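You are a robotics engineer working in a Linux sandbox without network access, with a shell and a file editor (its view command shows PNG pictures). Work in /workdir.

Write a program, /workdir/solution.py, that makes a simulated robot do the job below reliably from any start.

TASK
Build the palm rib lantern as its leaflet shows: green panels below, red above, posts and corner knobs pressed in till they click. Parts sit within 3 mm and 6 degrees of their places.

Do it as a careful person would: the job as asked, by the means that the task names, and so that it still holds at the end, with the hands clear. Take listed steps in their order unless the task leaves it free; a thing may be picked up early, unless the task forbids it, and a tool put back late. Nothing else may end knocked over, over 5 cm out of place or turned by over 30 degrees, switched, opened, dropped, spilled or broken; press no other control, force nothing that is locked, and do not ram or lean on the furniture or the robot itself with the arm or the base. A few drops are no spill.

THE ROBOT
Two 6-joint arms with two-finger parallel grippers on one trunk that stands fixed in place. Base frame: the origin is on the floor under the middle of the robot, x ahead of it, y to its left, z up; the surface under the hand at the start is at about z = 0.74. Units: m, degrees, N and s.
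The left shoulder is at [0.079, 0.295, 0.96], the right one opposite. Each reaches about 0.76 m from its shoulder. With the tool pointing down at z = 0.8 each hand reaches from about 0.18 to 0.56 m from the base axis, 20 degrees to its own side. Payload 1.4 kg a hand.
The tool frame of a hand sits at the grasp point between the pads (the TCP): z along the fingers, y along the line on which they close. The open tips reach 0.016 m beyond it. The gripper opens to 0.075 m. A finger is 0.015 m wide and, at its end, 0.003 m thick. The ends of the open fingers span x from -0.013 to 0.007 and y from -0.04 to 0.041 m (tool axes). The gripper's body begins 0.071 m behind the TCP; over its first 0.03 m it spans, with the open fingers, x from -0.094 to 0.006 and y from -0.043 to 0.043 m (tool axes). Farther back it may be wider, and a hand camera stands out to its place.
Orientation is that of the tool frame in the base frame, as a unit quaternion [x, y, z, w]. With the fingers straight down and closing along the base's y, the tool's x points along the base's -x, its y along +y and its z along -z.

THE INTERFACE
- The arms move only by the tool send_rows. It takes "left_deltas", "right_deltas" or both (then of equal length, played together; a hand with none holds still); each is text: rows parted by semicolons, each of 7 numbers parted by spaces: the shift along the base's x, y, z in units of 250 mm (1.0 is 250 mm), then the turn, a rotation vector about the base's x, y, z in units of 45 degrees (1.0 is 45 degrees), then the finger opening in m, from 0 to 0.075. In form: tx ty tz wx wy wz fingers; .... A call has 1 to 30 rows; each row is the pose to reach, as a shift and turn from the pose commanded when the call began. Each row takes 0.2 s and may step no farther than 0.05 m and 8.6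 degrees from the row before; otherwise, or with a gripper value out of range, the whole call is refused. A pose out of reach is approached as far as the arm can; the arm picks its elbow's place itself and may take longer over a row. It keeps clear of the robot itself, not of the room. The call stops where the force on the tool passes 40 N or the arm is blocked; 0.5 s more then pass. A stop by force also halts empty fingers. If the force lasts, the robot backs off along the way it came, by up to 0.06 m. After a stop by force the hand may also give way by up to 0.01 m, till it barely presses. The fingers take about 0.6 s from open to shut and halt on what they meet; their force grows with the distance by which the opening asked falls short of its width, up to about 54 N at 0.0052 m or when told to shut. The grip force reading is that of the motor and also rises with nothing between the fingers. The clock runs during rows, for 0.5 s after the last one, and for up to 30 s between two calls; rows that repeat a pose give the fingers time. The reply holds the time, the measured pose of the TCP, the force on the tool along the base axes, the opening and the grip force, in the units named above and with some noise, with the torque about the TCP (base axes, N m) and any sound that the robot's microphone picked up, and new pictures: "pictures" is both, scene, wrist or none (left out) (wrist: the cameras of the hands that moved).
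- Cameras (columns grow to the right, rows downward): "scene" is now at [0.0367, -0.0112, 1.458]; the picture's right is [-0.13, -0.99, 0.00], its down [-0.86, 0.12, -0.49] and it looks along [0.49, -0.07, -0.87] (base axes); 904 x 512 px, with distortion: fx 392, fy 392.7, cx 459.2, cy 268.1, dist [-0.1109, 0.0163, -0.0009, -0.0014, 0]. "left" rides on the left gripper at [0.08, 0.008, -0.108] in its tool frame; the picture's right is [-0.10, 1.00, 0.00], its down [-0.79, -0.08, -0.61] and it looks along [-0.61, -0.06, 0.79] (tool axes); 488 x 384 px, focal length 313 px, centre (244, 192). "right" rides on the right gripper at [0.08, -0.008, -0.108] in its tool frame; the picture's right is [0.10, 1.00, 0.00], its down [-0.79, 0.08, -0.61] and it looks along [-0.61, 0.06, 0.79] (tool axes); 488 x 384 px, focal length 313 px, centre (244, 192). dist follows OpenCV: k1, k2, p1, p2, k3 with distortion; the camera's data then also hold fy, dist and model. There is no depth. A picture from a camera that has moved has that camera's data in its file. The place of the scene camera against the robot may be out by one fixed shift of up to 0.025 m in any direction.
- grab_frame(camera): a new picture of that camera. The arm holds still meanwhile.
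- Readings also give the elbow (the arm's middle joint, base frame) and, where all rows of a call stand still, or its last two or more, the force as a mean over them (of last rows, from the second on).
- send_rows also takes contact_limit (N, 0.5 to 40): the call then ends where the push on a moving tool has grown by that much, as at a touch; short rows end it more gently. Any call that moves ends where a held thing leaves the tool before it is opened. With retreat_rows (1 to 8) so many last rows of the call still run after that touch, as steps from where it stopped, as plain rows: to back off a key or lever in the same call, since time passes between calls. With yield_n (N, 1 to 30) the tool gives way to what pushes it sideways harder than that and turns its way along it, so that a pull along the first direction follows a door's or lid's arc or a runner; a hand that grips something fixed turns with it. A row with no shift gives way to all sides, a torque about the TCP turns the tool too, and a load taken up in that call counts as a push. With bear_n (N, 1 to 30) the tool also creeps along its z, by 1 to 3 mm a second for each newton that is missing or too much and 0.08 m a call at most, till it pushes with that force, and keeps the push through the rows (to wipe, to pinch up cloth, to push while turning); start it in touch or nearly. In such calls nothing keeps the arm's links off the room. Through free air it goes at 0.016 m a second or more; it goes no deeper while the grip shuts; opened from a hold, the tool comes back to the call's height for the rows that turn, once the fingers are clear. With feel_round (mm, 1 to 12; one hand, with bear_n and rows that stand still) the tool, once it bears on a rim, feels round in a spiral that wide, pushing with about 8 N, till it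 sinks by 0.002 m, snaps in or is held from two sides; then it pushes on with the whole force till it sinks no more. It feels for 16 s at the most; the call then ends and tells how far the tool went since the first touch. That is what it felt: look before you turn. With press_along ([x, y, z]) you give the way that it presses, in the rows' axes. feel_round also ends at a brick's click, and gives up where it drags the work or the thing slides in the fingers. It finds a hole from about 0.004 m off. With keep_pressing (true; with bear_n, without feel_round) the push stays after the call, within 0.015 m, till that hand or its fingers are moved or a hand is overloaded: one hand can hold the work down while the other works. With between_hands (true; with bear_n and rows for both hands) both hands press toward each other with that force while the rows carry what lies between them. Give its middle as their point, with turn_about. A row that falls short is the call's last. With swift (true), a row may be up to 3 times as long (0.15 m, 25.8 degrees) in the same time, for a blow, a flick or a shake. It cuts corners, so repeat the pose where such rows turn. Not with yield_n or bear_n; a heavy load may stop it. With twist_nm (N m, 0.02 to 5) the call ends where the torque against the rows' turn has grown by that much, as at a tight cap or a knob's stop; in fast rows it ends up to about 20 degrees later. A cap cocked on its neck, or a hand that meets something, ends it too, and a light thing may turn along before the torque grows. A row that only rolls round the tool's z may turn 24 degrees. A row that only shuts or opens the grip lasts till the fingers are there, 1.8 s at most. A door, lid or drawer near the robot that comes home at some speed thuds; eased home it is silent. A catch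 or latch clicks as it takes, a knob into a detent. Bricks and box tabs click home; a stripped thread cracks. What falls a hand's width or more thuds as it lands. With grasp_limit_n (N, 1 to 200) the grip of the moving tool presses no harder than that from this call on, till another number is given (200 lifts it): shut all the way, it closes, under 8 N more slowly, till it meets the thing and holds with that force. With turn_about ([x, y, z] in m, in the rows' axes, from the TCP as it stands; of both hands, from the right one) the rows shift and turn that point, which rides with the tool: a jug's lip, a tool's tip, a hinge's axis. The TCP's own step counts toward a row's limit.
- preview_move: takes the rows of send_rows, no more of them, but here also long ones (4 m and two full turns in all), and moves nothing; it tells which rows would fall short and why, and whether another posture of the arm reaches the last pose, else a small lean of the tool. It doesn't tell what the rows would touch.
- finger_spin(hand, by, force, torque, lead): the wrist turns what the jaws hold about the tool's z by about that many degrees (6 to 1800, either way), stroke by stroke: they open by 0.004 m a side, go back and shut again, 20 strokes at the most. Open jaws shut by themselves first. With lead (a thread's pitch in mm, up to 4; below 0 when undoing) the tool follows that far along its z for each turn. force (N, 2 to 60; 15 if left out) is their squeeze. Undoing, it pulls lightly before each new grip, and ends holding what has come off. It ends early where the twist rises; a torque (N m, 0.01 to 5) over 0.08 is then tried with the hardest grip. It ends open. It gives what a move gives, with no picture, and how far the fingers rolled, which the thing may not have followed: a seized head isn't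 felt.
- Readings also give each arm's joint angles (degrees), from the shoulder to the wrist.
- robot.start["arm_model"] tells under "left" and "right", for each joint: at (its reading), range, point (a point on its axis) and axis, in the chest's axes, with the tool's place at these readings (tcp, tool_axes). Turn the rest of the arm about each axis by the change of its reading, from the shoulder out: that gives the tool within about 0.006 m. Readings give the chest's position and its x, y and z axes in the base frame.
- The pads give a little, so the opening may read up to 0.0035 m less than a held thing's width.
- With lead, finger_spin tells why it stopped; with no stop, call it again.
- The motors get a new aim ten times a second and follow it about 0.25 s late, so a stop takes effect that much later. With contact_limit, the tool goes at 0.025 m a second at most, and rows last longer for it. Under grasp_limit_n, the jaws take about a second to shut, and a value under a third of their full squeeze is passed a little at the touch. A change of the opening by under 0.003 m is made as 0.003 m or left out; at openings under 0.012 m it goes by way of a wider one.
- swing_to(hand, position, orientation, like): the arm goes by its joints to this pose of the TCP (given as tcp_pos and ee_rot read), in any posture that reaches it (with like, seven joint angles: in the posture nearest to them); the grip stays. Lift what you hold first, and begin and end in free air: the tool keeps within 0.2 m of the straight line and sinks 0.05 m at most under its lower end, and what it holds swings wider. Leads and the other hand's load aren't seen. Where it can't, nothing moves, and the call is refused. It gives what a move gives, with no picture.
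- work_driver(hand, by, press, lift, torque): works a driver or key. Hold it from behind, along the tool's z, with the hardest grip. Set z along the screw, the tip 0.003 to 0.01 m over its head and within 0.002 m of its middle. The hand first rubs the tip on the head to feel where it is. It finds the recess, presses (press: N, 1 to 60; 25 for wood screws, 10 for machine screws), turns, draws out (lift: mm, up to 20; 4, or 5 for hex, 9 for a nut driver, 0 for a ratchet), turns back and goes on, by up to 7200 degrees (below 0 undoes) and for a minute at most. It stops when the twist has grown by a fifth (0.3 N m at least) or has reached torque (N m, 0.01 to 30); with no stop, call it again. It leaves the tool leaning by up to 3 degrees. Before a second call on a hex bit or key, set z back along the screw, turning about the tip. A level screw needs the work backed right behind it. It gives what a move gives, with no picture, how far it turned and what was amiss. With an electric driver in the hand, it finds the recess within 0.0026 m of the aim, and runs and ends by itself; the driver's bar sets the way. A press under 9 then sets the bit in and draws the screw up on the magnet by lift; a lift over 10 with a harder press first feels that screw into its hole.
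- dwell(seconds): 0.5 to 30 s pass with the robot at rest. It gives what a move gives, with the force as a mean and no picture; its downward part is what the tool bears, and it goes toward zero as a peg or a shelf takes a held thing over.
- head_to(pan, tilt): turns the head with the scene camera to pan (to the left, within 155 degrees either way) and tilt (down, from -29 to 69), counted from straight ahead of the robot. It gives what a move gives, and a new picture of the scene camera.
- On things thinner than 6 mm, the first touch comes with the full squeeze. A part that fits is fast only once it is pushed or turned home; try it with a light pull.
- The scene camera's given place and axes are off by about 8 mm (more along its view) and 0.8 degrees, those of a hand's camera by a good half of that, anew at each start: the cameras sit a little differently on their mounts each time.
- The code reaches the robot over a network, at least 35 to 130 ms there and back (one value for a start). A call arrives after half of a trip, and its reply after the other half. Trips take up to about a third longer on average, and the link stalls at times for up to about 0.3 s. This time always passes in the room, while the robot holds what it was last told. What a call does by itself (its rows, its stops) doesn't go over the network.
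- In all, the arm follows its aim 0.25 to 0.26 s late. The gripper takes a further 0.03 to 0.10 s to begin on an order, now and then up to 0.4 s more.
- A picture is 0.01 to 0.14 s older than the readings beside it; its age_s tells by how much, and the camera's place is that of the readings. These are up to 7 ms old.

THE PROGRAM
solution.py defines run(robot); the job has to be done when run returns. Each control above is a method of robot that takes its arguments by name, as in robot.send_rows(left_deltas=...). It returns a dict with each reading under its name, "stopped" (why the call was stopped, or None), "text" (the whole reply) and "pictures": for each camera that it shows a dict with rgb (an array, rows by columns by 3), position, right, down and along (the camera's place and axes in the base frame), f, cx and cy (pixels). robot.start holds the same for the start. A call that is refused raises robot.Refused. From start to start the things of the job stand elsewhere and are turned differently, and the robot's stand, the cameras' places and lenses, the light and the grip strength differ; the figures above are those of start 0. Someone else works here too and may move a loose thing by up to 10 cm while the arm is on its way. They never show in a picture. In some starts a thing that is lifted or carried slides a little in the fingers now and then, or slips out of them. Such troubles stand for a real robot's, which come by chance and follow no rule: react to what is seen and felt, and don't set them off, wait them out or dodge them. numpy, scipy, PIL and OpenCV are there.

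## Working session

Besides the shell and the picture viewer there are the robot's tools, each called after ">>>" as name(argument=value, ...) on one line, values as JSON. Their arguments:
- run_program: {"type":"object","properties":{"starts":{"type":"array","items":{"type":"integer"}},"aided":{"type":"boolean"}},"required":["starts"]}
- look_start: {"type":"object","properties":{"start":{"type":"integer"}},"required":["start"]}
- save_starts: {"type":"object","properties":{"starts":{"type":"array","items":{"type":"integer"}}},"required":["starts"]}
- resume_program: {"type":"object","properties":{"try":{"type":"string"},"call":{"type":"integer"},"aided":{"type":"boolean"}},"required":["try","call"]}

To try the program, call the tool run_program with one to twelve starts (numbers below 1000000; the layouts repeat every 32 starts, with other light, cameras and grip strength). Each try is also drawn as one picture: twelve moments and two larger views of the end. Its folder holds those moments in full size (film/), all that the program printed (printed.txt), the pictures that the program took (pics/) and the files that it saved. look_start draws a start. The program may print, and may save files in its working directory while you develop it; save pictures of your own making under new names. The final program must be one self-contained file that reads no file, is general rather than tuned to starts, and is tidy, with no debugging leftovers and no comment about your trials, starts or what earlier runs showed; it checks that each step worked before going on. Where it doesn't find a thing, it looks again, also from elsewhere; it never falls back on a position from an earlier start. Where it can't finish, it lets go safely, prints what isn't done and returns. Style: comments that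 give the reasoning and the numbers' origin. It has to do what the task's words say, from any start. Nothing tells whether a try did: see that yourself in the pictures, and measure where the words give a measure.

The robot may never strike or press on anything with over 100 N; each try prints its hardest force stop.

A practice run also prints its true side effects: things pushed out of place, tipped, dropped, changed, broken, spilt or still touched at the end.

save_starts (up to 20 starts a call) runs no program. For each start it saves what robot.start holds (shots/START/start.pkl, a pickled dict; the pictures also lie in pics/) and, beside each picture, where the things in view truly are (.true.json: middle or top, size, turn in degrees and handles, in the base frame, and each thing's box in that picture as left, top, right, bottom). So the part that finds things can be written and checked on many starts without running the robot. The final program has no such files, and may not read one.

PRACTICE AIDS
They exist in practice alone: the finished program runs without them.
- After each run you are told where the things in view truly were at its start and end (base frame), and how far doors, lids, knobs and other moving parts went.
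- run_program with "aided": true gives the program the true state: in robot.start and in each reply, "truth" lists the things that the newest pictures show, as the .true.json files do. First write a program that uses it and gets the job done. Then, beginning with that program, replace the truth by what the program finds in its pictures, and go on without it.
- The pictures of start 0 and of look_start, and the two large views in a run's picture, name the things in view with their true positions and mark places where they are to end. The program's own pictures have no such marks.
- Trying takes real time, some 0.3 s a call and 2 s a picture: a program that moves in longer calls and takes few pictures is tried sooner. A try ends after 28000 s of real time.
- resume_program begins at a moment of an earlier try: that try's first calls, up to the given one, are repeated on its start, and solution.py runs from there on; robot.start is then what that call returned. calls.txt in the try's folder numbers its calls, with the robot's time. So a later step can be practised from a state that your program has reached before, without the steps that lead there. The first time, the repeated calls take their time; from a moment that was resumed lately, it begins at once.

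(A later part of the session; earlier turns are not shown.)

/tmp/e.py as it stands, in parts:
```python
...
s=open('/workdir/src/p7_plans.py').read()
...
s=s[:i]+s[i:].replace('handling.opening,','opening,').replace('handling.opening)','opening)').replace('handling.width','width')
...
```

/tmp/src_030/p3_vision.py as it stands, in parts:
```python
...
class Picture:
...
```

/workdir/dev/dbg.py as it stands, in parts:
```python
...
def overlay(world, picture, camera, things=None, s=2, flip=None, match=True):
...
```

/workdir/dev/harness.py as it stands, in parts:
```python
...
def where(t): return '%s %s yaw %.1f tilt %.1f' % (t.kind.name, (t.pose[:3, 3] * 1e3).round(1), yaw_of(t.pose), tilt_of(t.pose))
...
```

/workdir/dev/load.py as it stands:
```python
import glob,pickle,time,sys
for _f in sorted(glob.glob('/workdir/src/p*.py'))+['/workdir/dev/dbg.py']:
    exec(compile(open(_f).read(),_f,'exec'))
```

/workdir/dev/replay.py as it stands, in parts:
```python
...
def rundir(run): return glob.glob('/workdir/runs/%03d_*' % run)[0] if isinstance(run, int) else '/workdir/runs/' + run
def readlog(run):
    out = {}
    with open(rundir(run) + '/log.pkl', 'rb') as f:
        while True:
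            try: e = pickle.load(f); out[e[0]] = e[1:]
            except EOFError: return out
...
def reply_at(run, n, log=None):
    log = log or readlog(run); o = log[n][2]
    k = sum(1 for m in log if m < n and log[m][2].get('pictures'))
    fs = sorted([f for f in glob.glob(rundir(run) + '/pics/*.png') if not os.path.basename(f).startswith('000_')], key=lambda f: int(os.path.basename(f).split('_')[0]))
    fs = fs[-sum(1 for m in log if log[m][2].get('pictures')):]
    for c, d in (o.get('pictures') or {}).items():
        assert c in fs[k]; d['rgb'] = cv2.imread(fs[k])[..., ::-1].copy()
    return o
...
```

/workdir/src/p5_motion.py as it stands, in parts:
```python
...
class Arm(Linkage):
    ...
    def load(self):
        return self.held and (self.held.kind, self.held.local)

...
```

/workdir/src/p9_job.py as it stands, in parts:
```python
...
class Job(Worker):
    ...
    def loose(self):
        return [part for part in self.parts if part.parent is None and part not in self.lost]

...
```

```bash
cd /workdir; cat src/p9*.py; cat dev/x4.py dev/harness.py
```

```text
# ------------------------------------------------------------------------------------- the job

def leaflet_steps(base):
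    """The leaflet's steps after the base: each kind of part with its seats."""
    corners = shift(*(CORNERS * POST_AT * MM).T)
    walls = turn("z", [0, 90, 180, 270]) @ shift(y=POST_AT * MM)
    middle = [np.eye(4)]
    foot = BASE_TOP - TENON
    shoulder, peg = foot + POST_SHOULDER, foot + POST_LENGTH
    deck = shoulder + FRAME_TOP
    # Kind, places, height of its underside when home, and height at which it first meets something.
    steps = [(CUP, middle, RECESS_FLOOR, BASE_TOP), (CANDLE, middle, RECESS_FLOOR + CUP_FLOOR, RECESS_FLOOR + 22),
             (POST, corners, foot, BASE_TOP), (PANELS[GREEN], walls, BASE_TOP, peg),
             (PANELS[RED], walls, BASE_TOP + PANEL_HEIGHT, peg), (FRAME, middle, shoulder, peg),
             (KNOB, corners, deck, peg), (ROOF, middle, deck - ROOF_PLUG, deck)]
    return [(kind, [Seat(base, shift(z=home * MM) @ place, (first - home) * MM) for place in places])
            for kind, places, home, first in steps]


class Job(Worker):
    """Makes room, slides the base to where both hands reach all over it, and follows the leaflet."""

    def __init__(self, robot):
        super().__init__(robot)
        self.steps, self.spot = leaflet_steps(self.base), None
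        self.fitted = {}  # the part in each seat that is done
        self.fetched = []  # parts that have been put down nearer by

    def loose(self):
        return [part for part in self.parts if part.parent is None and part not in self.lost]

    def overlook(self):
        """Clears the scene camera's view, and finds again what is not where it was."""
        self.park()
        self.overview = self.take_picture(self.head)
        for part in self.loose():
            # Nothing is learnt from this coarse view, whose errors would be the same each time.
            share = self.observe(part, self.overview, self.head, enough=2)
            evidence = self.evidence(part, self.overview, self.head)
            if evidence is not None and evidence < (0.7 if share is not None and share < 0.5 else 0):
                self.lose(part)
        self.search_picture(self.overview, self.head, self.lost)
        if not self.lost and not any(arm.held for arm in self.arms):
            self.fence(self.overview)

    def hunt(self, part):
        """Searches with the hands' cameras, first where the scene camera cannot see."""
        places = np.array(box(np.arange(0.2, 0.8, 0.08), np.arange(-0.6, 0.5, 0.08), [TABLE]))
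        patches = places[:, None] + np.array(box(*[np.linspace(-0.04, 0.04, 5)] * 2, [0.01]))
        hidden = ~self.bare(patches) & (self.wall.kind.gaps(self.wall.pose, patches.reshape(-1, 3)) > 0).reshape(len(places), -1)
        nearness = length(places - part.pose[:3, 3]) if part.pose[2, 3] else length(places - self.base.pose[:3, 3]) / 3
        for index in np.argsort(nearness / 0.1 - 2 * np.minimum(hidden.mean(1), 0.5))[:16]:
            arm = self.arms[int(places[index, 1] < 0)]
            arm = arm.other if arm.held else arm
            if not arm.other.held:
                arm.other.park()
            view = self.best_view(arm, patches[index, ::2])
            if view is not None:
                arm.travel(view, grip=0.075)
                self.look([arm.camera])
                self.search_picture(*self.shots[0], self.lost, places[index, :2, None] + [-0.16, 0.16])
            if part not in self.lost:
                return
        raise Trouble(f"the {part.kind.name} is nowhere to be seen")

    # ---- making room

    def crowding(self, spot, part, pose):
        """Whether a part at this pose is in the way of the base's slide to the spot, or of the hands there."""
        cloud = carry(pose, part.kind.cloud) * [1, 1, 0] + (TABLE + 0.01) * Z
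        way = between(self.base.pose, spot, np.linspace(0, 1, 12))
        slide = min(BASE.gaps(step, cloud).min() for step in way[1:])
        return slide < 0.012 or (part.kind in HANDLING and BASE.gaps(spot, cloud.mean(0)[None])[0] < 0.05)

    def work_spot(self):
        """Where the lantern is best built.  The hands reach least far at its top; both reach all of it
        when it stands about 0.34 m out, midway between the shoulders and square to them."""
        quarter = turn("z", 90 * np.round(yaw_of(self.base.pose) / 90))
        places = np.array(box(np.arange(0.31, 0.42, 0.01), np.arange(-0.09, 0.091, 0.015), [TABLE]))
        others = [part for part in self.loose() if part is not self.base]
        racks = self.of_kind(POST_RACK, PANEL_RACK)

        def trouble(index, _):
            spot = shift(*places[index]) @ quarter
            if not self.bare(carry(spot, np.array(box(*[np.linspace(-0.08, 0.08, 7)] * 2, [0]))), self.things).all():
                return np.inf, None
            blockers = [part for part in others if self.crowding(spot, part, part.pose)]
            room = min(rack.kind.gaps(rack.pose, carry(spot, BASE.cloud)).min() for rack in racks)
            if set(blockers) & set(racks):
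                return np.inf, None
            return len(blockers) + (max(0.05 - room, 0) / 0.02) ** 2, spot

        spot = cheapest(length((places[:, :2] - [0.34, 0]) / [0.035, 0.04]) ** 2, trouble)[2]
        if spot is None:
            raise Trouble("there is no room to build the lantern")
        return spot

    def open_places(self, part, spot):
        """Seats on bare table near the part, with room round them and clear of the lantern's spot."""
        places = np.array(box(np.arange(0.26, 0.54, 0.02), np.arange(-0.56, 0.56, 0.02), [TABLE]))
        reach = length(part.kind.cloud[:, :2]).max()
        around = np.vstack([ring(radius, 0, sides=16) for radius in (reach / 2, reach + 0.012)])
        places = places[self.bare(places[:, None] + around, [part]).all(1)]
        room = np.min([other.kind.gaps(other.pose, (places[:, None] + around + 0.01 * Z).reshape(-1, 3)).reshape(len(places), -1).min(1)
                       for other in self.things if other is not part and len(other.kind.blocks)], 0)
        places = places[(room > max(0.013, 0.043 - reach)) & (length(places - spot[:3, 3]) > reach + 0.14)]
        seats = []
        for place in places[np.argsort(length(places - part.pose[:3, 3]) + np.abs(places[:, 0] - 0.38))]:
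            pose = shift(*place) @ turn("z", yaw_of(part.pose))
            if (len(seats) < 8 and all(length(place - seat.pose[:3, 3]) > 0.05 for seat in seats)
                    and not self.crowding(spot, part, pose)):
                seats.append(Seat(None, pose))
        return seats

    def plan_aside(self, part, spot):
        seats = self.open_places(part, spot)
        return choose(self.arms, part, seats) if seats else None

    def shut_in(self, part, spot):
        """Whether a lantern at the spot would keep the hands from the part."""
        if length(part.pose[:3, 3] - spot[:3, 3]) > 0.25:
            return False
        things = self.things
        self.things = things + [SimpleNamespace(kind=LANTERN, pose=spot)]
        plan = choose(self.arms, part, [Seat(None, part.pose)])
        self.things = things
        return plan is None

    def next_for_base(self, spot):
        """The next move towards having the base at the spot, or None when it is there."""
        off = twist_of(inverse(spot) @ self.base.pose)
        if length(off[:2]) < 0.015 and abs(np.degrees(off[5])) < 8:
            return None
        blockers = [part for part in self.loose() if part is not self.base and part.kind in HANDLING
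                    and self.crowding(spot, part, part.pose)]
        for plan in (self.plan_aside(part, spot) for part in blockers):
            if plan:
                return plan
        if blockers:
            raise Trouble(f"the {blockers[0].kind.name} cannot be put out of the base's way")
        for part in self.loose():
            plan = part is not self.base and part.kind in HANDLING and self.shut_in(part, spot) and self.plan_aside(part, spot)
            if plan:
                return plan
        plan = choose(self.arms, self.base, [Seat(None, spot)], turning=False)
        if not plan:
            raise Trouble("the base cannot be reached")
        return plan

    # ---- building

    def next_for(self, kind, seats):
        """The next move towards filling one of the seats, the far ones first."""
        parts = [arm.held for arm in self.arms if arm.held]
        parts = parts or [part for part in self.of_kind(kind) if part not in self.fitted.values() and part not in self.lost]
        for seat in sorted(seats, key=lambda seat: -seat.pose[0, 3]):
            best = None
            for part in sorted(parts, key=lambda part: length(part.pose[:3, 3] - seat.pose[:3, 3])):
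                best = choose(self.arms, part, [seat], best.cost - 0.3 if best else np.inf) or best
            if best and (best.cost < 5 or best.part.parent or best.part in self.fetched):
                return best
        # Where no one grip suits both ends, the part is put down nearer by and taken afresh.
        for part in parts:
            plan = kind not in (POST, *PANELS.values()) and self.plan_aside(part, self.base.pose)
            if plan:
                self.fetched.append(part)
                return plan
        if best:
            return best
        raise Trouble(f"no {kind.name} can be reached")

    def get_clear(self):
        """After a trouble: gets the hands out into free air, with whatever they hold."""
        for arm in self.arms:
            if arm.gaps(arm.joints, load=arm.load())[0] > (0.05 if self.lost else 0.015):
                continue
            if arm.held:
                self.lift(arm)
            else:
                arm.set_grip(min(arm.opening + 0.008, 0.075))
                way_out = backed(arm.pose, [0.04, 0.03, 0.02, 0.01, 0])
                arm.glide(way_out[np.argmax(arm.room(arm.joints_at(way_out)) > 0)], step=0.008)

    def persist(self, kind, next_move):
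        """Carries out moves till none is left, looking over the table before each one."""
        failures, troubled = 0, False
        while True:
            try:
                if troubled:
                    troubled = False
                    self.get_clear()
                self.overlook()
                spare = [part for part in self.of_kind(kind) if part not in self.fitted.values()]
                for part in self.lost[:]:
                    needed = part.kind in (BASE, POST_RACK, PANEL_RACK) or (part in spare and set(spare) <= set(self.lost))
                    if needed and part in self.lost:
                        self.hunt(part)
                plan = next_move()
                if plan is None:
                    return
                self.carry_out(plan)
                if plan.goal.parent is self.base:
                    self.fitted[plan.goal], failures = plan.part, 0
            except (Trouble, self.robot.Refused) as trouble:
                failures, troubled = failures + 1, True
                print(f"Trouble: {trouble}.")
                if failures > 5:
                    raise Trouble(f"no headway with the {kind.name}") from trouble

    def prepare(self):
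        self.survey()
        for arm in self.arms[::-1]:
            self.calibrate(arm)
        self.spot = self.work_spot()

    def build(self):
        if not self.fitted:
            self.persist(BASE, lambda: self.next_for_base(self.spot))
        for kind, seats in self.steps:
            def next_move():
                free = [seat for seat in seats if seat not in self.fitted]
                return self.next_for(kind, free) if free else None

            if any(seat not in self.fitted for seat in seats):
                self.persist(kind, next_move)

    def put_back(self):
        """Gets rid of what is still held: into its rack or on the table, or else as low as it will go."""
        for arm in self.arms:
            if arm.held:
                slots = [Seat(rack, slot, SLOT_DEPTH) for rack, slot in self.free_slots(arm.held.kind)]
                seats = slots or self.open_places(arm.held, self.base.pose)
                plan = seats and choose(self.arms, arm.held, seats)
                if plan:
                    self.carry_out(plan)

    def let_go(self):
        for arm in self.arms:
            if arm.held:
                poses = raised(arm.pose, -np.arange(0, 0.3, 0.004))
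                joints = arm.joints_at(poses)
                free = (arm.room(joints) > 0) & (arm.gaps(np.nan_to_num(joints), load=arm.load()) > 0)
                arm.glide(poses[max(np.argmin(free) - 1, 0)], step=0.006)
                arm.held.hand_over(None)
                arm.held = None
                arm.set_grip(arm.held_width + 0.015)

    def finish(self):
        """Leaves the hands empty and clear of the work, and tells what is not done."""
        for step in (self.get_clear, self.put_back, self.let_go, self.get_clear, self.park):
            try:
                step()
            except (Trouble, self.robot.Refused) as trouble:
                print(f"Trouble: {trouble}.")
        for kind, seats in self.steps:
            missing = sum(seat not in self.fitted for seat in seats)
            if missing:
                self.faults.append(f"{missing} of {len(seats)} not put in: {kind.name}")
        print("Not done: " + "; ".join(self.faults) + "." if self.faults else "The lantern is built.")


def run(robot):
    job = Job(robot)
    try:
        job.prepare()
        job.build()
    except (Trouble, robot.Refused) as trouble:
        print(f"Giving up: {trouble}.")
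    job.finish()

# ---- whole job with checkpoints before each move
CK = None
VERBOSE = True
sys.stdout = open('dev.txt', 'w', buffering=1)
def tell(p): return '%s %s cost %.1f pitch %d drop %d' % (p.part.kind.name, p.arm.side, p.cost, round(np.degrees(np.arccos(-p.grip[2, 2]))), round(p.drop * 1e3)) + ' from %d,%d' % tuple(p.part.pose[:2, 3] * 1e3) + ' to %d,%d' % tuple(p.goal.pose[:2, 3] * 1e3)
_over = Job.overlook
def _spy_over(self):
    save(self, 'step'); _over(self)
    if self.lost: print('  lost:', [t.kind.name for t in self.lost])
Job.overlook = _spy_over
_carry = Worker.carry_out
def _spy_carry(self, plan):
    print('== #%d t=%.0f real=%.0f wait=%.0f cpu=%.0f' % (self.robot.n, self.robot.t, time.time() - self.robot.t0, self.robot.wait, time.process_time()), tell(plan)); sys.stdout.flush()
    _carry(self, plan)
    print('   done, off seat', mmdeg(self.off_seat(plan.part, plan.seat)))
Worker.carry_out = _spy_carry
_lower = Worker.lower
def _spy_lower(self, plan, height, push=0.0, aside=None):
    r = _lower(self, plan, height, push, aside)
    if VERBOSE: print('     lower #%d to %.1f push %.1f %s ->' % (self.robot.n, height * 1e3, push, 'circle 0' if aside is None else 'PECK %s' % (aside * 1e3)), mmdeg(self.off_seat(plan.part, plan.seat)), forces(plan.arm))
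    return r
Worker.lower = _spy_lower
def run(robot):
    if CK: job = load(glob.glob(CK)[0], robot); job.robot = job.robot if isinstance(job.robot, Spy) else None
    else:
        job = Job(Spy(robot)); job.prepare(); print(*[where(t) for t in job.loose()], 'lost', len(job.lost), sep='; ')
    try: job.build(); print("ALL DONE")
    except Trouble as e: print("GAVE UP", e)
    finally: save(job, 'end')
    job.finish()
import glob


# ---- dev harness: call log, checkpoints, overlays
import pickle, os, time, sys
_G = globals()
def _names():
    d = {k: v for k, v in _G.items() if isinstance(v, (type, Kind))}
    d.update({f'PANELS{k}': v for k, v in PANELS.items()}); d.update({f'FINGERS{k}': v for k, v in FINGERS.items()})
    return d
class _P(pickle.Pickler):
    def persistent_id(s, o):
        if isinstance(o, (type, Kind)): return s.ids.get(id(o))
        if isinstance(o, Spy): return 'robot'
        if isinstance(o, Picture): return 'none'
class _U(pickle.Unpickler):
    def persistent_load(s, k): return s.robot if k == 'robot' else None if k == 'none' else _names()[k]
class Spy:
    def __init__(s, robot, n=0): s.r = robot; s.start = robot.start; s.Refused = robot.Refused; s.n = n; s.truth = {}; s.t0 = time.time(); s.t = 0; s.wait = 0
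    def __getattr__(s, name):
        def f(**kw):
            w0 = time.time(); o = getattr(s.r, name)(**kw); s.wait += time.time() - w0; s.n += 1; s.t = o.get('t', s.t); s.last = o
            with open('log.pkl', 'ab') as fh: pickle.dump((s.n, name, kw, {k: ({c: {a: b for a, b in d.items() if a != 'rgb'} for c, d in v.items()} if k == 'pictures' and v else v) for k, v in o.items()}), fh)
            if 'truth' in o and o.get('pictures'): s.truth = o['truth']
            extra = {k: v for k, v in o.items() if not k.startswith(('left_', 'right_', 'chest', 'head', 'left j', 'right j')) and k not in ('t', 'text', 'pictures', 'truth', 'stops so far') and not k.startswith('stopped in') and v}
            if extra: print('   #%d %s %s' % (s.n, name, extra))
            return o
        return f
def save(bench, tag):
    with open(f'ck_{bench.robot.n:04d}_{tag}.pkl', 'wb') as f:
        p = _P(f); p.ids = {id(v): k for k, v in _names().items()}; p.dump(bench)
def load(path, robot):
    with open(path, 'rb') as f:
        u = _U(f); u.robot = Spy(robot, int(os.path.basename(path).split('_')[1])); return u.load()
_look = Bench.look
_obs = World.observe; _sh = {}
def _spy_obs(self, thing, *a, **k):
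    r = _obs(self, thing, *a, **k); _sh.setdefault(thing, []).append(r if r is None else round(float(r), 2)); return r
World.observe = _spy_obs
VERBOSE = True
def _spy_look(self, cameras, *wanted):
    camera = cameras[0]
    before = {t: inverse(camera.pose) @ t.pose for t in self.things}
    self.asked = (cameras, wanted); save(self, 'look'); _sh.clear(); n0 = self.robot.n
    r = _look(self, cameras, *wanted); n = self.robot.n
    if OVERLAYS:
        for k, (pic, c) in enumerate(self.shots): cv2.imwrite(f'ov_{n0 + 1 + k:04d}.jpg', overlay(self, pic, c, s=2 if c.arm else 1), [1, 85])
    if VERBOSE: print('  look #%d' % (n0 + 1), *[c.arm.side if c.arm else 'scene' for c in cameras], *['| %s %s %s' % (t.kind.name, _sh.get(t), np.array2string(mmdeg(twist_of(inverse(before[t]) @ inverse(camera.pose) @ t.pose)), precision=1) if s else s) for t, s in dict(zip(wanted, r)).items() if t in before and t.kind.name != 'finger'])
    return r
OVERLAYS = False
Bench.look = _spy_look
_fit = Bench.fit_shots
def _spy_fit(self, thing, **k):
    r = _fit(self, thing, **k)
    if k.get('enough') == 0.85 and 'doubt' not in k: print('  cal #%d %s %s %s' % (self.robot.n, self.shots[0][1].arm.side, thing.kind.name, r))
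    return r
Bench.fit_shots = _spy_fit
def where(t): return '%s %s yaw %.1f tilt %.1f' % (t.kind.name, (t.pose[:3, 3] * 1e3).round(1), yaw_of(t.pose), tilt_of(t.pose))
def forces(arm): o = arm.bench.robot.last; return 'F %s op %.1f gf %s' % (o.get(arm.side + '_mean force', o[arm.side + '_wrist_force']), arm.opening * 1e3, o[arm.side + '_finger_force'])
```

```bash
cd /workdir; for s in 26 5; do echo == $s; grep -n -B6 -A3 "is not where" runs/032_start$s/dev.txt | cut -c1-220 | head -60; done; cat dev/ov.py dev/rel.py
```

```text
== 26
44-  look #118 left | base [1.0] [ 2.6 -0.2  0.1 -0.1 -0.   0.3]
45-   done, off seat [ 9.12  8.22 -0.02 -0.01  0.01  1.01]
46-== #121 t=331 real=435 wait=390 cpu=26 cup left cost 2.5 pitch 5 drop 0 from 220,380 to 319,38
47-  look #123 left | cup [0.92] [-0.5 -1.4  0.1  0.   0.1  0. ]
48-  look #125 left | cup [0.9] [0.2 0.  0.2 0.1 0.  0. ]
49-  look #127 left | cup [0.27, 0.27, 0.22, 0.24] False
50:Trouble: the cup is not where it was.
51-== #133 t=347 real=452 wait=407 cpu=27 cup left cost 2.3 pitch 5 drop 0 from 220,379 to 319,38
52-  look #135 left | cup [0.92] [ 0.3 -0.7  0.1  0.1 -0.   0.2]
53-  look #137 left | cup [1.0] [-0.2  0.2 -0.   0.   0.1  0. ]
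54-  look #139 left | cup [0.31, 0.33, 0.31, 0.33] False
55:Trouble: the cup is not where it was.
56-== #145 t=364 real=470 wait=423 cpu=29 cup left cost 2.3 pitch 5 drop 0 from 219,379 to 318,38
57-  look #147 left | cup [0.94] [ 0.1 -0.8 -0.   0.1  0.1  0.1]
58-  look #149 left | cup [0.92] [-0.1  0.9  0.1  0.1  0.   0.2]
59-  look #151 left | cup [0.26, 0.26, 0.29, 0.29] False
60:Trouble: the cup is not where it was.
61-== #157 t=380 real=486 wait=437 cpu=31 cup left cost 2.3 pitch 5 drop 0 from 219,379 to 318,38
62-  look #159 left | cup [0.91] [ 0.2 -1.   0.   0.1  0.   0.1]
63-  look #161 left | cup [1.0] [0.1 0.4 0.  0.1 0.1 0. ]
64-  look #163 left | cup [0.32, 0.35, 0.33, 0.31] False
65:Trouble: the cup is not where it was.
66-== #169 t=396 real=502 wait=451 cpu=32 cup left cost 2.3 pitch 5 drop 0 from 219,379 to 318,38
67-  look #171 left | cup [0.92] [ 0.6 -0.8  0.1  0.1 -0.   0.1]
68-  look #173 left | cup [0.81] [ 0.2  0.   0.1  0.  -0.   0.1]
69-  look #175 left | cup [0.29, 0.26, 0.27, 0.31] False
70:Trouble: the cup is not where it was.
71-== #181 t=414 real=517 wait=465 cpu=34 cup left cost 2.3 pitch 5 drop 0 from 219,379 to 318,38
72-  look #183 left | cup [0.93] [ 0.7 -0.8  0.   0.1 -0.   0.1]
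73-  look #185 left | cup [0.88] [-0.1  0.2 -0.1  0.1  0.1  0.1]
74-  look #187 left | cup [0.3, 0.33, 0.3, 0.35] False
75:Trouble: the cup is not where it was.
76-GAVE UP no headway with the cup
77-Not done: 1 of 1 not put in: cup; 1 of 1 not put in: candle; 4 of 4 not put in: post; 4 of 4 not put in: green panel; 4 of 4 not put in: red panel; 1 of 1 not put in: top frame; 4 of 4 not put in: knob; 1 of 1 not put
== 5
272-   #728 send_rows {'heard': 'snap'}
273-   done, off seat [0. 0. 0. 0. 0. 0.]
274-== #734 t=2255 real=2480 wait=2357 cpu=103 knob right cost 3.7 pitch 15 drop 0 from 196,-245 to 380,-299
275-  look #736 right | knob [1.0] [-1.   0.8  0.   0.   0.   0. ]
276-  look #738 right | knob [0.46, 0.46] [ 0.1 -0.   0.  -0.  -0.1 -0. ]
277-  look #740 right | knob [0.0, 0.0, 0.0, 0.0] False
278:Trouble: the knob is not where it was.
279-== #746 t=2272 real=2495 wait=2370 cpu=104 knob right cost 5.6 pitch 15 drop 0 from 196,-244 to 282,74
280-  look #748 right | knob [1.0] [-0.5  1.1  0.1  0.  -0.1  0. ]
281-  look #750 right | knob [0.41, 0.41] [ 0.2  0.   0.   0.1 -0.1  0.1]
282-  look #752 right | knob [0.0, 0.0, 0.0, 0.0] False
283:Trouble: the knob is not where it was.
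284-== #758 t=2290 real=2510 wait=2384 cpu=105 knob right cost 5.6 pitch 15 drop 0 from 196,-244 to 282,74
285-  look #760 right | knob [1.0] [-0.5  0.7  0.   0.  -0.1  0. ]
286-  look #762 right | knob [0.41, 0.41] [ 0.2  0.   0.   0.  -0.1 -0. ]
287-  look #764 right | knob [0.0, 0.14, 0.0, 0.14] False
288:Trouble: the knob is not where it was.
289-== #770 t=2308 real=2526 wait=2399 cpu=107 knob right cost 5.6 pitch 15 drop 0 from 196,-244 to 282,74
290-  look #772 right | knob [1.0] [-0.3  1.   0.1  0.1 -0.   0.1]
291-  look #774 right | knob [0.51, 0.5] [ 0.1  0.   0.   0.  -0.  -0. ]
292-  look #776 right | knob [0.0, 0.1, 0.0, 0.0] False
293:Trouble: the knob is not where it was.
294-== #782 t=2326 real=2541 wait=2413 cpu=108 knob right cost 5.6 pitch 15 drop 0 from 196,-244 to 282,74
295-  look #784 right | knob [0.99] [-0.4  0.8  0.   0.1 -0.   0. ]
296-  look #786 right | knob [0.41, 0.41] [ 0.   0.   0.   0.1  0.  -0. ]
297-  look #788 right | knob [0.0, 0.14, 0.0, 0.0] False
298:Trouble: the knob is not where it was.
299-== #794 t=2344 real=2556 wait=2426 cpu=109 knob right cost 5.6 pitch 15 drop 0 from 196,-244 to 282,74
300-  look #796 right | knob [1.0] [-0.4  0.8  0.1  0.1 -0.   0. ]
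301-  look #798 right | knob [0.51, 0.51] [ 0.1  0.   0.   0.  -0.1  0. ]
302-  look #800 right | knob [0.0, 0.0, 0.0, 0.14] False
303:Trouble: the knob is not where it was.
304-GAVE UP no headway with the knob
305-Not done: 1 of 4 not put in: knob; 1 of 1 not put in: roof.
# ov.py run n... : overlays after redoing the looks that begin at these calls
exec(open('/workdir/dev/replay.py').read())
_obs=World.observe; _sh={}
def _o(self,t,*a,**k):
    r=_obs(self,t,*a,**k); _sh.setdefault(t,[]).append(r if r is None else round(float(r),2)); return r
World.observe=_o
ims=[]; run=sys.argv[1]
for n in sys.argv[2:]:
    if '_' in n: run=n; continue
    b,cams,w=relook(run,int(n)); _sh.clear()
    try: r=b.look(cams,*w)
    except Exception as e: r=repr(e)
    print(n,r,[(t.kind.name,_sh.get(t)) for t in w])
    ims+=[overlay(b,p,c) for p,c in b.shots]
sheet(ims,2,'/tmp/m.png')
# redo all logged looks at held / placed parts with the present code: rel.py run...
exec(open('/workdir/dev/replay.py').read())
for run in sys.argv[1:]:
    log=readlog(run); t0=time.time(); cnt=0
    for f in sorted(glob.glob(rundir(run)+'/ck_*_look.pkl')):
        n=int(os.path.basename(f).split('_')[1])+1
        b=load(f,Fake); cams,w=b.asked
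        if not w or not any(isinstance(t.parent,Arm) or t.parent in b.of_kind(BASE) for t in w if t): continue
        k=[n]
        def call(name,**kw):
            o=reply_at(run,k[0],log); k[0]+=1
            for a in b.arms:
                if a.side+'_tcp_pos' in o: a.take_readings(o)
            return o
        b.call=call; b.shots=[(b.take_picture(c),c) for c in cams]
        steady=[t for t in b.of_kind(BASE,FRAME,POST_RACK,PANEL_RACK) if not isinstance(t.parent,Arm)]
        for t in w:
            if t in b.of_kind(BASE) and t.parent is None: t.loosen(on_table(0,0))
        for t in dict.fromkeys([t for t in w if t in steady]+steady+list(w)):
            if t not in b.things: continue
            if t in w:
                l0=t.local.copy(); r=b.recognise(t); cnt+=1
                if r in('shifted','gone'):
                    tr=[x for x in log[n][2].get('truth',[]) if t.kind.name.split()[-1] in x['name']]
                    mid=carry(t.pose,t.kind.bounds.mean(0)[None])[0]
                    e=min([(np.array(x['centre'])-mid)*1e3 for x in tr],key=length,default=None)
                    print(run,n,t.kind.name,'held' if isinstance(t.parent,Arm) else '',r,mmdeg(twist_of(inverse(l0)@t.local)).round(1),'truth-est',e,flush=True)
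            else: b.fit_shots(t,enough=0.8,doubt=4)
    print(run,cnt,'looks %.0fs'%(time.time()-t0),flush=True)
```

```bash
cd /workdir; for s in 4 16; do echo == $s; grep -E "Trouble|lost|==|GAVE|Not done" runs/032_start$s/dev.txt | cut -c1-700 | head -60; done
```

```text
== 4
base [568.9 155.6 739.9] yaw -20.3 tilt 0.0; panel rack [513.9 399.8 740. ] yaw -0.8 tilt 0.1; post rack [ 596.2 -117.1  740. ] yaw -0.8 tilt 0.0; top frame [ 419.4 -303.9  740.1] yaw 19.2 tilt 0.0; roof [383.2 109.2 740. ] yaw -43.5 tilt 0.0; candle [364.8 315.1 740. ] yaw -0.0 tilt 0.0; cup [356.6 389.6 740. ] yaw -0.0 tilt 0.0; knob [306.9 -40.6 740. ] yaw -0.0 tilt 0.0; knob [422.9 -79.  740. ] yaw -0.0 tilt 0.0; knob [479.   30.3 740. ] yaw -0.0 tilt 0.0; lost; 1
  lost: ['knob']
== #38 t=119 real=146 wait=108 cpu=20 roof right cost 0.0 pitch 15 drop 0 from 383,109 to 380,-560
Trouble: the roof is not where it was.
  lost: ['knob']
== #47 t=138 real=168 wait=128 cpu=22 roof right cost 0.0 pitch 10 drop 0 from 363,32 to 380,-560
  lost: ['knob']
== #73 t=213 real=279 wait=237 cpu=24 knob right cost 0.0 pitch 10 drop 0 from 306,-40 to 320,-159
  lost: ['knob']
== #96 t=270 real=361 wait=318 cpu=25 knob right cost 0.0 pitch 10 drop 0 from 422,-78 to 300,-359
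  lost: ['knob']
== #121 t=324 real=420 wait=375 cpu=27 knob left cost 0.0 pitch 10 drop 0 from 478,30 to 320,160
  lost: ['knob']
== #146 t=395 real=498 wait=451 cpu=28 base left cost 0.5 pitch 15 drop 0 from 568,155 to 350,0
  lost: ['knob']
  lost: ['knob']
== #162 t=426 real=527 wait=479 cpu=30 cup left cost 0.0 pitch 10 drop 0 from 355,389 to 359,4
  lost: ['knob']
  lost: ['knob']
== #192 t=506 real=618 wait=566 cpu=34 candle left cost 0.0 pitch 10 drop 0 from 364,314 to 359,4
  lost: ['knob']
  lost: ['knob']
== #226 t=602 real=715 wait=660 cpu=37 post right cost 1.1 pitch 25 drop 0 from 594,-191 to 417,62
  lost: ['knob']
== #263 t=724 real=848 wait=791 cpu=39 post right cost 2.1 pitch 30 drop 0 from 595,-92 to 416,-53
  lost: ['knob']
== #299 t=845 real=992 wait=931 cpu=43 post right cost 1.3 pitch 25 drop 0 from 595,-141 to 301,62
== #332 t=944 real=1100 wait=1035 cpu=46 post right cost 3.5 pitch 35 drop 0 from 596,-42 to 300,-53
== #370 t=1058 real=1216 wait=1150 cpu=48 green panel left cost 2.4 pitch 25 drop 8 from 438,464 to 417,4
== #407 t=1180 real=1323 wait=1253 cpu=52 green panel left cost 1.5 pitch 20 drop 8 from 487,335 to 359,62
== #442 t=1297 real=1433 wait=1358 cpu=57 green panel left cost 3.8 pitch 25 drop 8 from 537,334 to 358,-53
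== #480 t=1420 real=1553 wait=1474 cpu=61 green panel left cost 2.8 pitch 25 drop 8 from 588,461 to 301,4
== #518 t=1544 real=1683 wait=1601 cpu=64 red panel left cost 2.0 pitch 30 drop 0 from 437,335 to 417,3
== #555 t=1662 real=1798 wait=1713 cpu=67 red panel left cost 0.7 pitch 20 drop 0 from 489,463 to 359,62
== #590 t=1776 real=1925 wait=1835 cpu=71 red panel left cost 1.8 pitch 30 drop 0 from 539,463 to 359,-53
== #626 t=1896 real=2049 wait=1954 cpu=76 red panel left cost 3.0 pitch 20 drop 0 from 587,334 to 301,4
== #663 t=2010 real=2161 wait=2060 cpu=82 top frame right cost 1.0 pitch 5 drop 0 from 418,-303 to 359,4
== #697 t=2118 real=2257 wait=2149 cpu=88 knob left cost 0.1 pitch 15 drop 0 from 318,159 to 417,62
== #729 t=2210 real=2365 wait=2255 cpu=90 knob right cost 0.1 pitch 15 drop 0 from 319,-160 to 416,-54
== #758 t=2294 real=2452 wait=2340 cpu=91 knob right cost 0.1 pitch 15 drop 0 from 300,-360 to 301,62
Trouble: no knob can be reached.
Trouble: no knob can be reached.
Trouble: no knob can be reached.
Trouble: no knob can be reached.
Trouble: no knob can be reached.
Trouble: no knob can be reached.
GAVE UP no headway with the knob
Not done: 1 of 4 not put in: knob; 1 of 1 not put in: roof.
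== 16
base [523.   84.7 739.9] yaw -3.8 tilt 0.0; panel rack [514.7 357.2 740.1] yaw 0.2 tilt 0.0; post rack [ 607.  -157.8  740. ] yaw 0.3 tilt 0.0; top frame [ 473.8 -242.6  740.1] yaw 30.9 tilt 0.0; roof [353.7 206.3 740. ] yaw -13.6 tilt 0.0; candle [324.7  -3.9 740. ] yaw 0.0 tilt 0.0; cup [705.  267.9 740. ] yaw -0.0 tilt 0.0; knob [ 776.2 -267.5  740. ] yaw 0.0 tilt 0.0; knob [666.2 145.5 740. ] yaw -0.0 tilt 0.0; knob [338.3  96.5 740. ] yaw -0.0 tilt 0.0; knob [388.2  91.8 740. ] yaw 0.0 tilt 0.0; lost; 0
== #37 t=107 real=140 wait=102 cpu=17 candle right cost 0.0 pitch 10 drop 0 from 324,-3 to 340,-299
== #62 t=178 real=254 wait=215 cpu=19 knob left cost 0.0 pitch 10 drop 0 from 338,95 to 360,380
== #87 t=231 real=338 wait=297 cpu=21 knob left cost 0.0 pitch 10 drop 0 from 388,90 to 300,-139
== #113 t=299 real=413 wait=370 cpu=23 base left cost 0.2 pitch 10 drop 0 from 523,82 to 360,0
== #129 t=332 real=450 wait=404 cpu=25 cup left cost 6.0 pitch 45 drop 0 from 705,265 to 440,540
Trouble: the cup has shifted in the hand.
== #143 t=364 real=480 wait=433 cpu=27 cup left cost 0.2 pitch 45 drop 3 from 440,539 to 370,7
== #166 t=432 real=556 wait=504 cpu=31 candle right cost 0.0 pitch 10 drop 0 from 339,-300 to 370,7
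== #197 t=508 real=639 wait=584 cpu=34 post right cost 1.0 pitch 25 drop 0 from 606,-235 to 429,-49
== #229 t=608 real=752 wait=693 cpu=38 post right cost 1.9 pitch 30 drop 0 from 605,-135 to 427,66
== #264 t=718 real=875 wait=814 cpu=41 post right cost 1.5 pitch 25 drop 0 from 605,-185 to 313,-51
== #300 t=828 real=1009 wait=944 cpu=44 post right cost 3.1 pitch 35 drop 0 from 605,-85 to 311,64
== #337 t=943 real=1133 wait=1065 cpu=48 green panel left cost 2.6 pitch 25 drop 8 from 440,418 to 428,8
== #372 t=1053 real=1231 wait=1158 cpu=53 green panel left cost 3.0 pitch 25 drop 8 from 490,290 to 371,-50
== #409 t=1178 real=1350 wait=1271 cpu=58 green panel left cost 2.8 pitch 20 drop 8 from 540,291 to 369,65
== #443 t=1290 real=1458 wait=1375 cpu=62 green panel left cost 2.8 pitch 20 drop 8 from 590,419 to 312,6
== #482 t=1420 real=1596 wait=1507 cpu=66 red panel left cost 1.7 pitch 30 drop 0 from 490,418 to 428,8
== #519 t=1536 real=1713 wait=1620 cpu=70 red panel left cost 2.3 pitch 25 drop 0 from 440,290 to 371,-50
== #555 t=1645 real=1824 wait=1728 cpu=74 red panel left cost 1.7 pitch 25 drop 0 from 540,419 to 370,65
== #589 t=1751 real=1945 wait=1843 cpu=78 red panel left cost 3.3 pitch 20 drop 0 from 590,291 to 312,6
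== #627 t=1874 real=2069 wait=1962 cpu=84 top frame right cost 1.8 pitch 10 drop 0 from 472,-244 to 370,7
== #664 t=1988 real=2169 wait=2055 cpu=91 knob left cost 0.5 pitch 20 drop 0 from 359,380 to 429,-49
== #697 t=2091 real=2282 wait=2166 cpu=92 knob left cost 0.5 pitch 15 drop 0 from 299,-140 to 427,65
== #728 t=2184 real=2379 wait=2261 cpu=94 knob left cost 2.7 pitch 35 drop 0 from 666,143 to 313,-51
Trouble: no knob can be reached.
Trouble: no knob can be reached.
Trouble: no knob can be reached.
Trouble: no knob can be reached.
Trouble: no knob can be reached.
Trouble: no knob can be reached.
GAVE UP no headway with the knob
Not done: 1 of 4 not put in: knob; 1 of 1 not put in: roof.
```

```bash
cd /workdir; export OMP_NUM_THREADS=1 OPENBLAS_NUM_THREADS=1; python3 dev/ov.py 032_start26 125 127 032_start5 738 740; cat dev/replay.py
```

```text
125 [True] [('cup', [0.9])]
127 [False] [('cup', [0.27, 0.27, 0.22, 0.24])]
738 [True] [('knob', [0.46, 0.46])]
740 [False] [('knob', [0.0, 0.0, 0.0, 0.0])]
# offline: exec this; readlog(run), relook(run, n) -> bench, camera, wanted, picture as at look #n
exec(open('/workdir/dev/load.py').read())
exec(open('/workdir/dev/harness.py').read().split('_look = Bench.look')[0]); exec('def where' + open('/workdir/dev/harness.py').read().split('def where')[1])
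def rundir(run): return glob.glob('/workdir/runs/%03d_*' % run)[0] if isinstance(run, int) else '/workdir/runs/' + run
def readlog(run):
    out = {}
    with open(rundir(run) + '/log.pkl', 'rb') as f:
        while True:
            try: e = pickle.load(f); out[e[0]] = e[1:]
            except EOFError: return out
class Fake:
    start = None; Refused = Exception
def reply_at(run, n, log=None):
    log = log or readlog(run); o = log[n][2]
    k = sum(1 for m in log if m < n and log[m][2].get('pictures'))
    fs = sorted([f for f in glob.glob(rundir(run) + '/pics/*.png') if not os.path.basename(f).startswith('000_')], key=lambda f: int(os.path.basename(f).split('_')[0]))
    fs = fs[-sum(1 for m in log if log[m][2].get('pictures')):]
    for c, d in (o.get('pictures') or {}).items():
        assert c in fs[k]; d['rgb'] = cv2.imread(fs[k])[..., ::-1].copy()
    return o
def relook(run, n):
    """bench, cameras, wanted as before the look whose first picture is call n"""
    b = load(rundir(run) + '/ck_%04d_look.pkl' % (n - 1), Fake); log = readlog(run); k = [n]
    def call(name, **kw):
        o = reply_at(run, k[0], log); k[0] += 1
        for a in b.arms:
            if a.side + '_tcp_pos' in o: a.take_readings(o)
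        return o
    b.call = call
    return (b,) + b.asked
```

View /tmp/m.png

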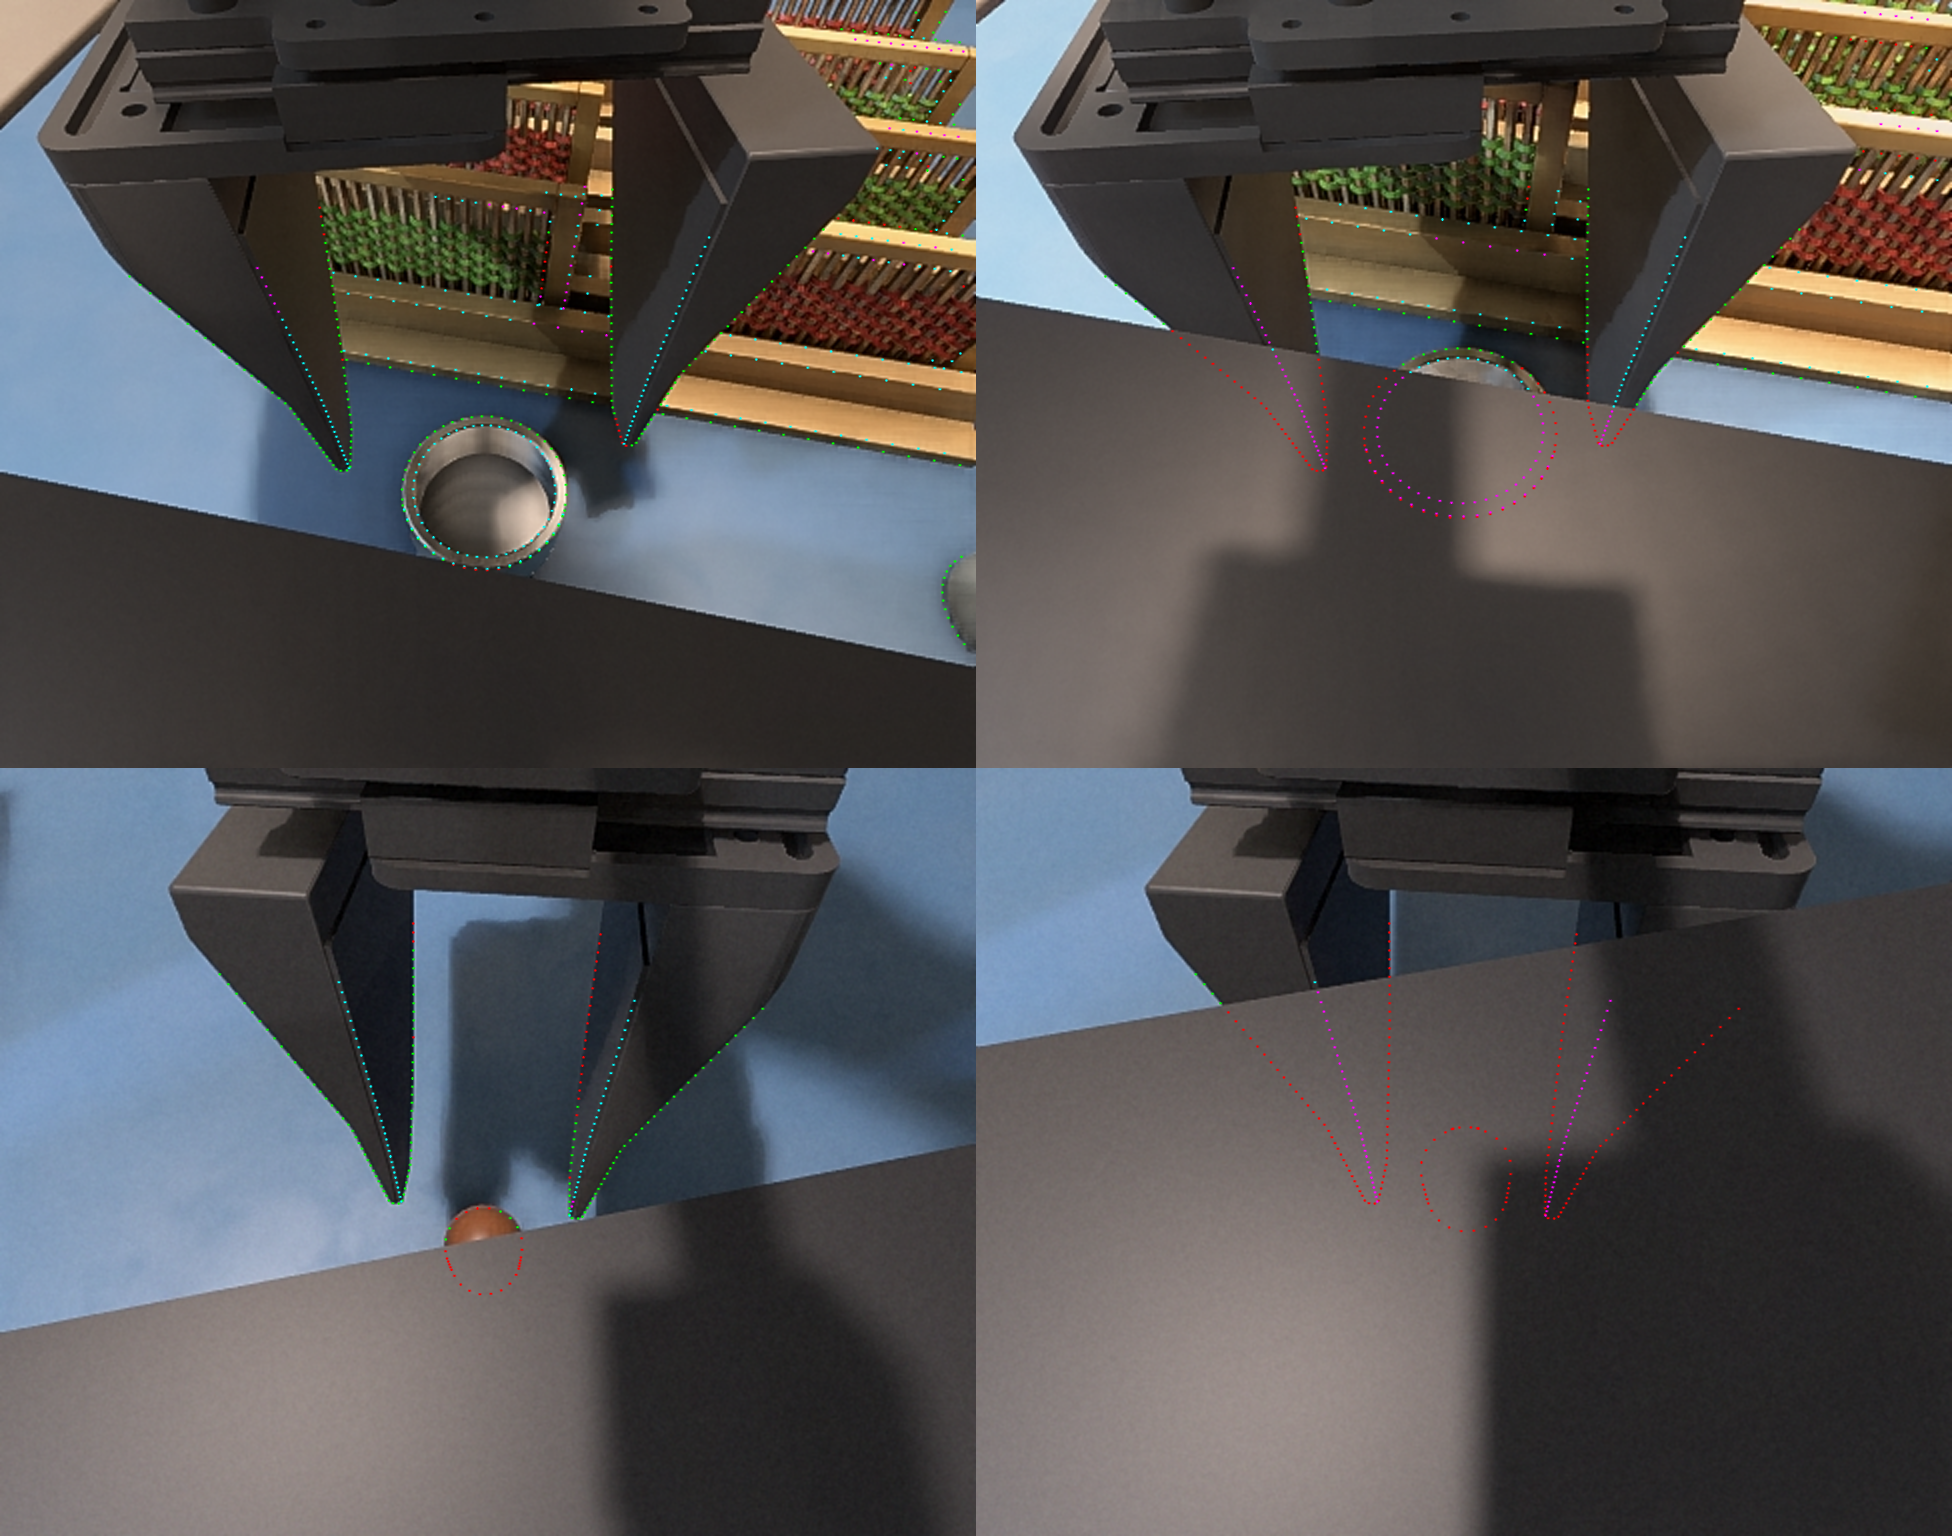

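```bash
cd /workdir; export OMP_NUM_THREADS=1 OPENBLAS_NUM_THREADS=1; cat dev/load.py | head -20; grep -n "^def " dev/dbg.py; cat > /tmp/k1.py <<'E'
exec(open('/workdir/dev/replay.py').read())
for run in ('032_start4','032_start16'):
    f=sorted(glob.glob(rundir(run)+'/ck_*_end.pkl'))[0]
    b=load(f,Fake); log=readlog(run)
    print(run,[where(t) for t in b.loose()])
    n=max(k for k in log if log[k][2].get('pictures') and 'scene' in log[k][2]['pictures'])
    print([(x['name'],np.round(np.array(x['centre'])*1e3)) for x in log[n][2]['truth']])
    print((b.wall.kind.blocks[::2]*1e3).round())
    o=reply_at(run,n,log); p=Picture(o['pictures']['scene'])
    cv2.imwrite('/tmp/%s.png'%run,overlay(b,p,b.head,s=2))
    pickle.dump(o['pictures']['scene'],open('/tmp/%s.pkl'%run,'wb'))
a=[cv2.imread('/tmp/%s.png'%r) for r in ('032_start4','032_start16')]
cv2.imwrite('/tmp/m.png',np.vstack([x[:700] for x in a]))
E
python3 /tmp/k1.py
```

```text
import glob,pickle,time,sys
for _f in sorted(glob.glob('/workdir/src/p*.py'))+['/workdir/dev/dbg.py']:
    exec(compile(open(_f).read(),_f,'exec'))
5:def overlay(world, picture, camera, things=None, s=2, flip=None, match=True):
19:def sheet(ims, cols, name):
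24:def mmdeg(t): return np.r_[t[:3] * 1e3, np.degrees(t[3:])]
25:def picdata(path):
28:def topview(b, name=None, arms=(), s=700):
032_start4 ['base [359.2   4.5 739.7] yaw -0.3 tilt 0.1', 'panel rack [513.3 399.2 740. ] yaw -0.8 tilt 0.1', 'post rack [ 595.8 -117.1  740. ] yaw -0.8 tilt 0.3', 'roof [ 379.6 -558.9  740. ] yaw -134.1 tilt 0.0', 'knob [ 636.1 -156.   740. ] yaw 0.0 tilt 0.0']
[('lantern base', array([362.,   8., 752.])), ('candle cup', array([361.,   8., 767.])), ('battery candle', array([361.,   8., 791.])), ('green woven panel', array([420.,   8., 794.])), ('green woven panel', array([361.,  66., 794.])), ('green woven panel', array([304.,   7., 794.])), ('green woven panel', array([362., -50., 794.])), ('red woven panel', array([361.,  66., 854.])), ('red woven panel', array([420.,   8., 854.])), ('red woven panel', array([362., -50., 854.])), ('red woven panel', array([304.,   8., 854.])), ('top frame', array([362.,   8., 891.])), ('lantern roof', array([ 390., -555.,  765.])), ('grooved post', array([304., -50., 829.])), ('corner knob', array([420., -49., 908.])), ('grooved post', array([420., -49., 829.]))]
[[ 805. -704.   30.   50.   30.   30.    0.]
 [ 820. -679.   30.   50.    8.   30.    0.]
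 [ 840. -679.   30.   50.    8.   30.    0.]
 [ 860. -679.   30.   50.    9.   30.    0.]
 [ 790. -593.   30.   50.    8.   30.    0.]
 [ 770. -565.   30.   50.    4.   30.    0.]
 [ 750. -517.   30.   50.   28.   30.    0.]
 [ 765. -480.   30.   50.   20.   30.    0.]
 [ 780. -453.   30.   50.   16.   30.    0.]
 [ 795. -442.   30.   50.    4.   30.    0.]
 [ 845. -459.   30.   50.    9.   30.    0.]
 [ 755.   14.   30.   50.  119.   30.    0.]
 [ 750.  222.   30.   50.   91.   30.    0.]
 [ 865.  667.   30.   50.    9.   30.    0.]
 [ 845.  667.   30.   50.    9.   30.    0.]
 [ 825.  666.   30.   50.    8.   30.    0.]
 [ 805.  665.   30.   50.    8.   30.    0.]
 [ 790.  667.   30.   50.    8.   30.    0.]]
032_start16 ['base [370.6   7.3 739.8] yaw 1.0 tilt 0.1', 'panel rack [515.  355.1 739.9] yaw 0.1 tilt 0.0', 'post rack [ 606.  -159.8  740. ] yaw 0.1 tilt 0.4', 'roof [340.3 285.6 740. ] yaw -15.3 tilt 0.0', 'knob [ 774.8 -270.1  740. ] yaw 0.0 tilt 0.0']
[('lantern base', array([365.,   8., 752.])), ('battery candle', array([364.,   7., 791.])), ('green woven panel', array([423.,   9., 794.])), ('green woven panel', array([366., -51., 794.])), ('green woven panel', array([307.,   7., 794.])), ('red woven panel', array([423.,   9., 854.])), ('red woven panel', array([366., -51., 854.])), ('red woven panel', array([364.,  66., 854.])), ('red woven panel', array([308.,   7., 854.])), ('top frame', array([365.,   7., 891.])), ('lantern roof', array([335., 285., 765.])), ('grooved post', array([306.,  65., 829.])), ('corner knob', array([422.,  66., 908.])), ('grooved post', array([422.,  66., 829.])), ('corner knob', array([308., -51., 908.])), ('grooved post', array([308., -51., 829.]))]
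[[ 820. -728.   30.   50.   21.   30.    0.]
 [ 840. -716.   30.   50.    8.   30.    0.]
 [ 855. -717.   30.   50.    4.   30.    0.]
 [ 810. -632.   30.   50.    4.   30.    0.]
 [ 785. -603.   30.   50.    4.   30.    0.]
 [ 765. -558.   30.   50.   24.   30.    0.]
 [ 780. -524.   30.   50.   20.   30.    0.]
 [ 795. -498.   30.   50.   17.   30.    0.]
 [ 810. -482.   30.   50.    8.   30.    0.]
 [ 860. -496.   30.   50.    9.   30.    0.]
 [ 785.    7.   30.   50.  207.   30.    0.]
 [ 865.  629.   30.   50.    9.   30.    0.]
 [ 840.  626.   30.   50.    8.   30.    0.]
 [ 835.  635.   30.   50.    4.   30.    0.]
 [ 810.  626.   30.   50.    8.   30.    0.]
 [ 795.  629.   30.   50.    8.   30.    0.]
 [ 775.  627.   30.   50.    8.   30.    0.]
 [ 765.  630.   30.   50.    4.   30.    0.]
 [ 750.  627.   30.   50.    8.   30.    0.]]
```

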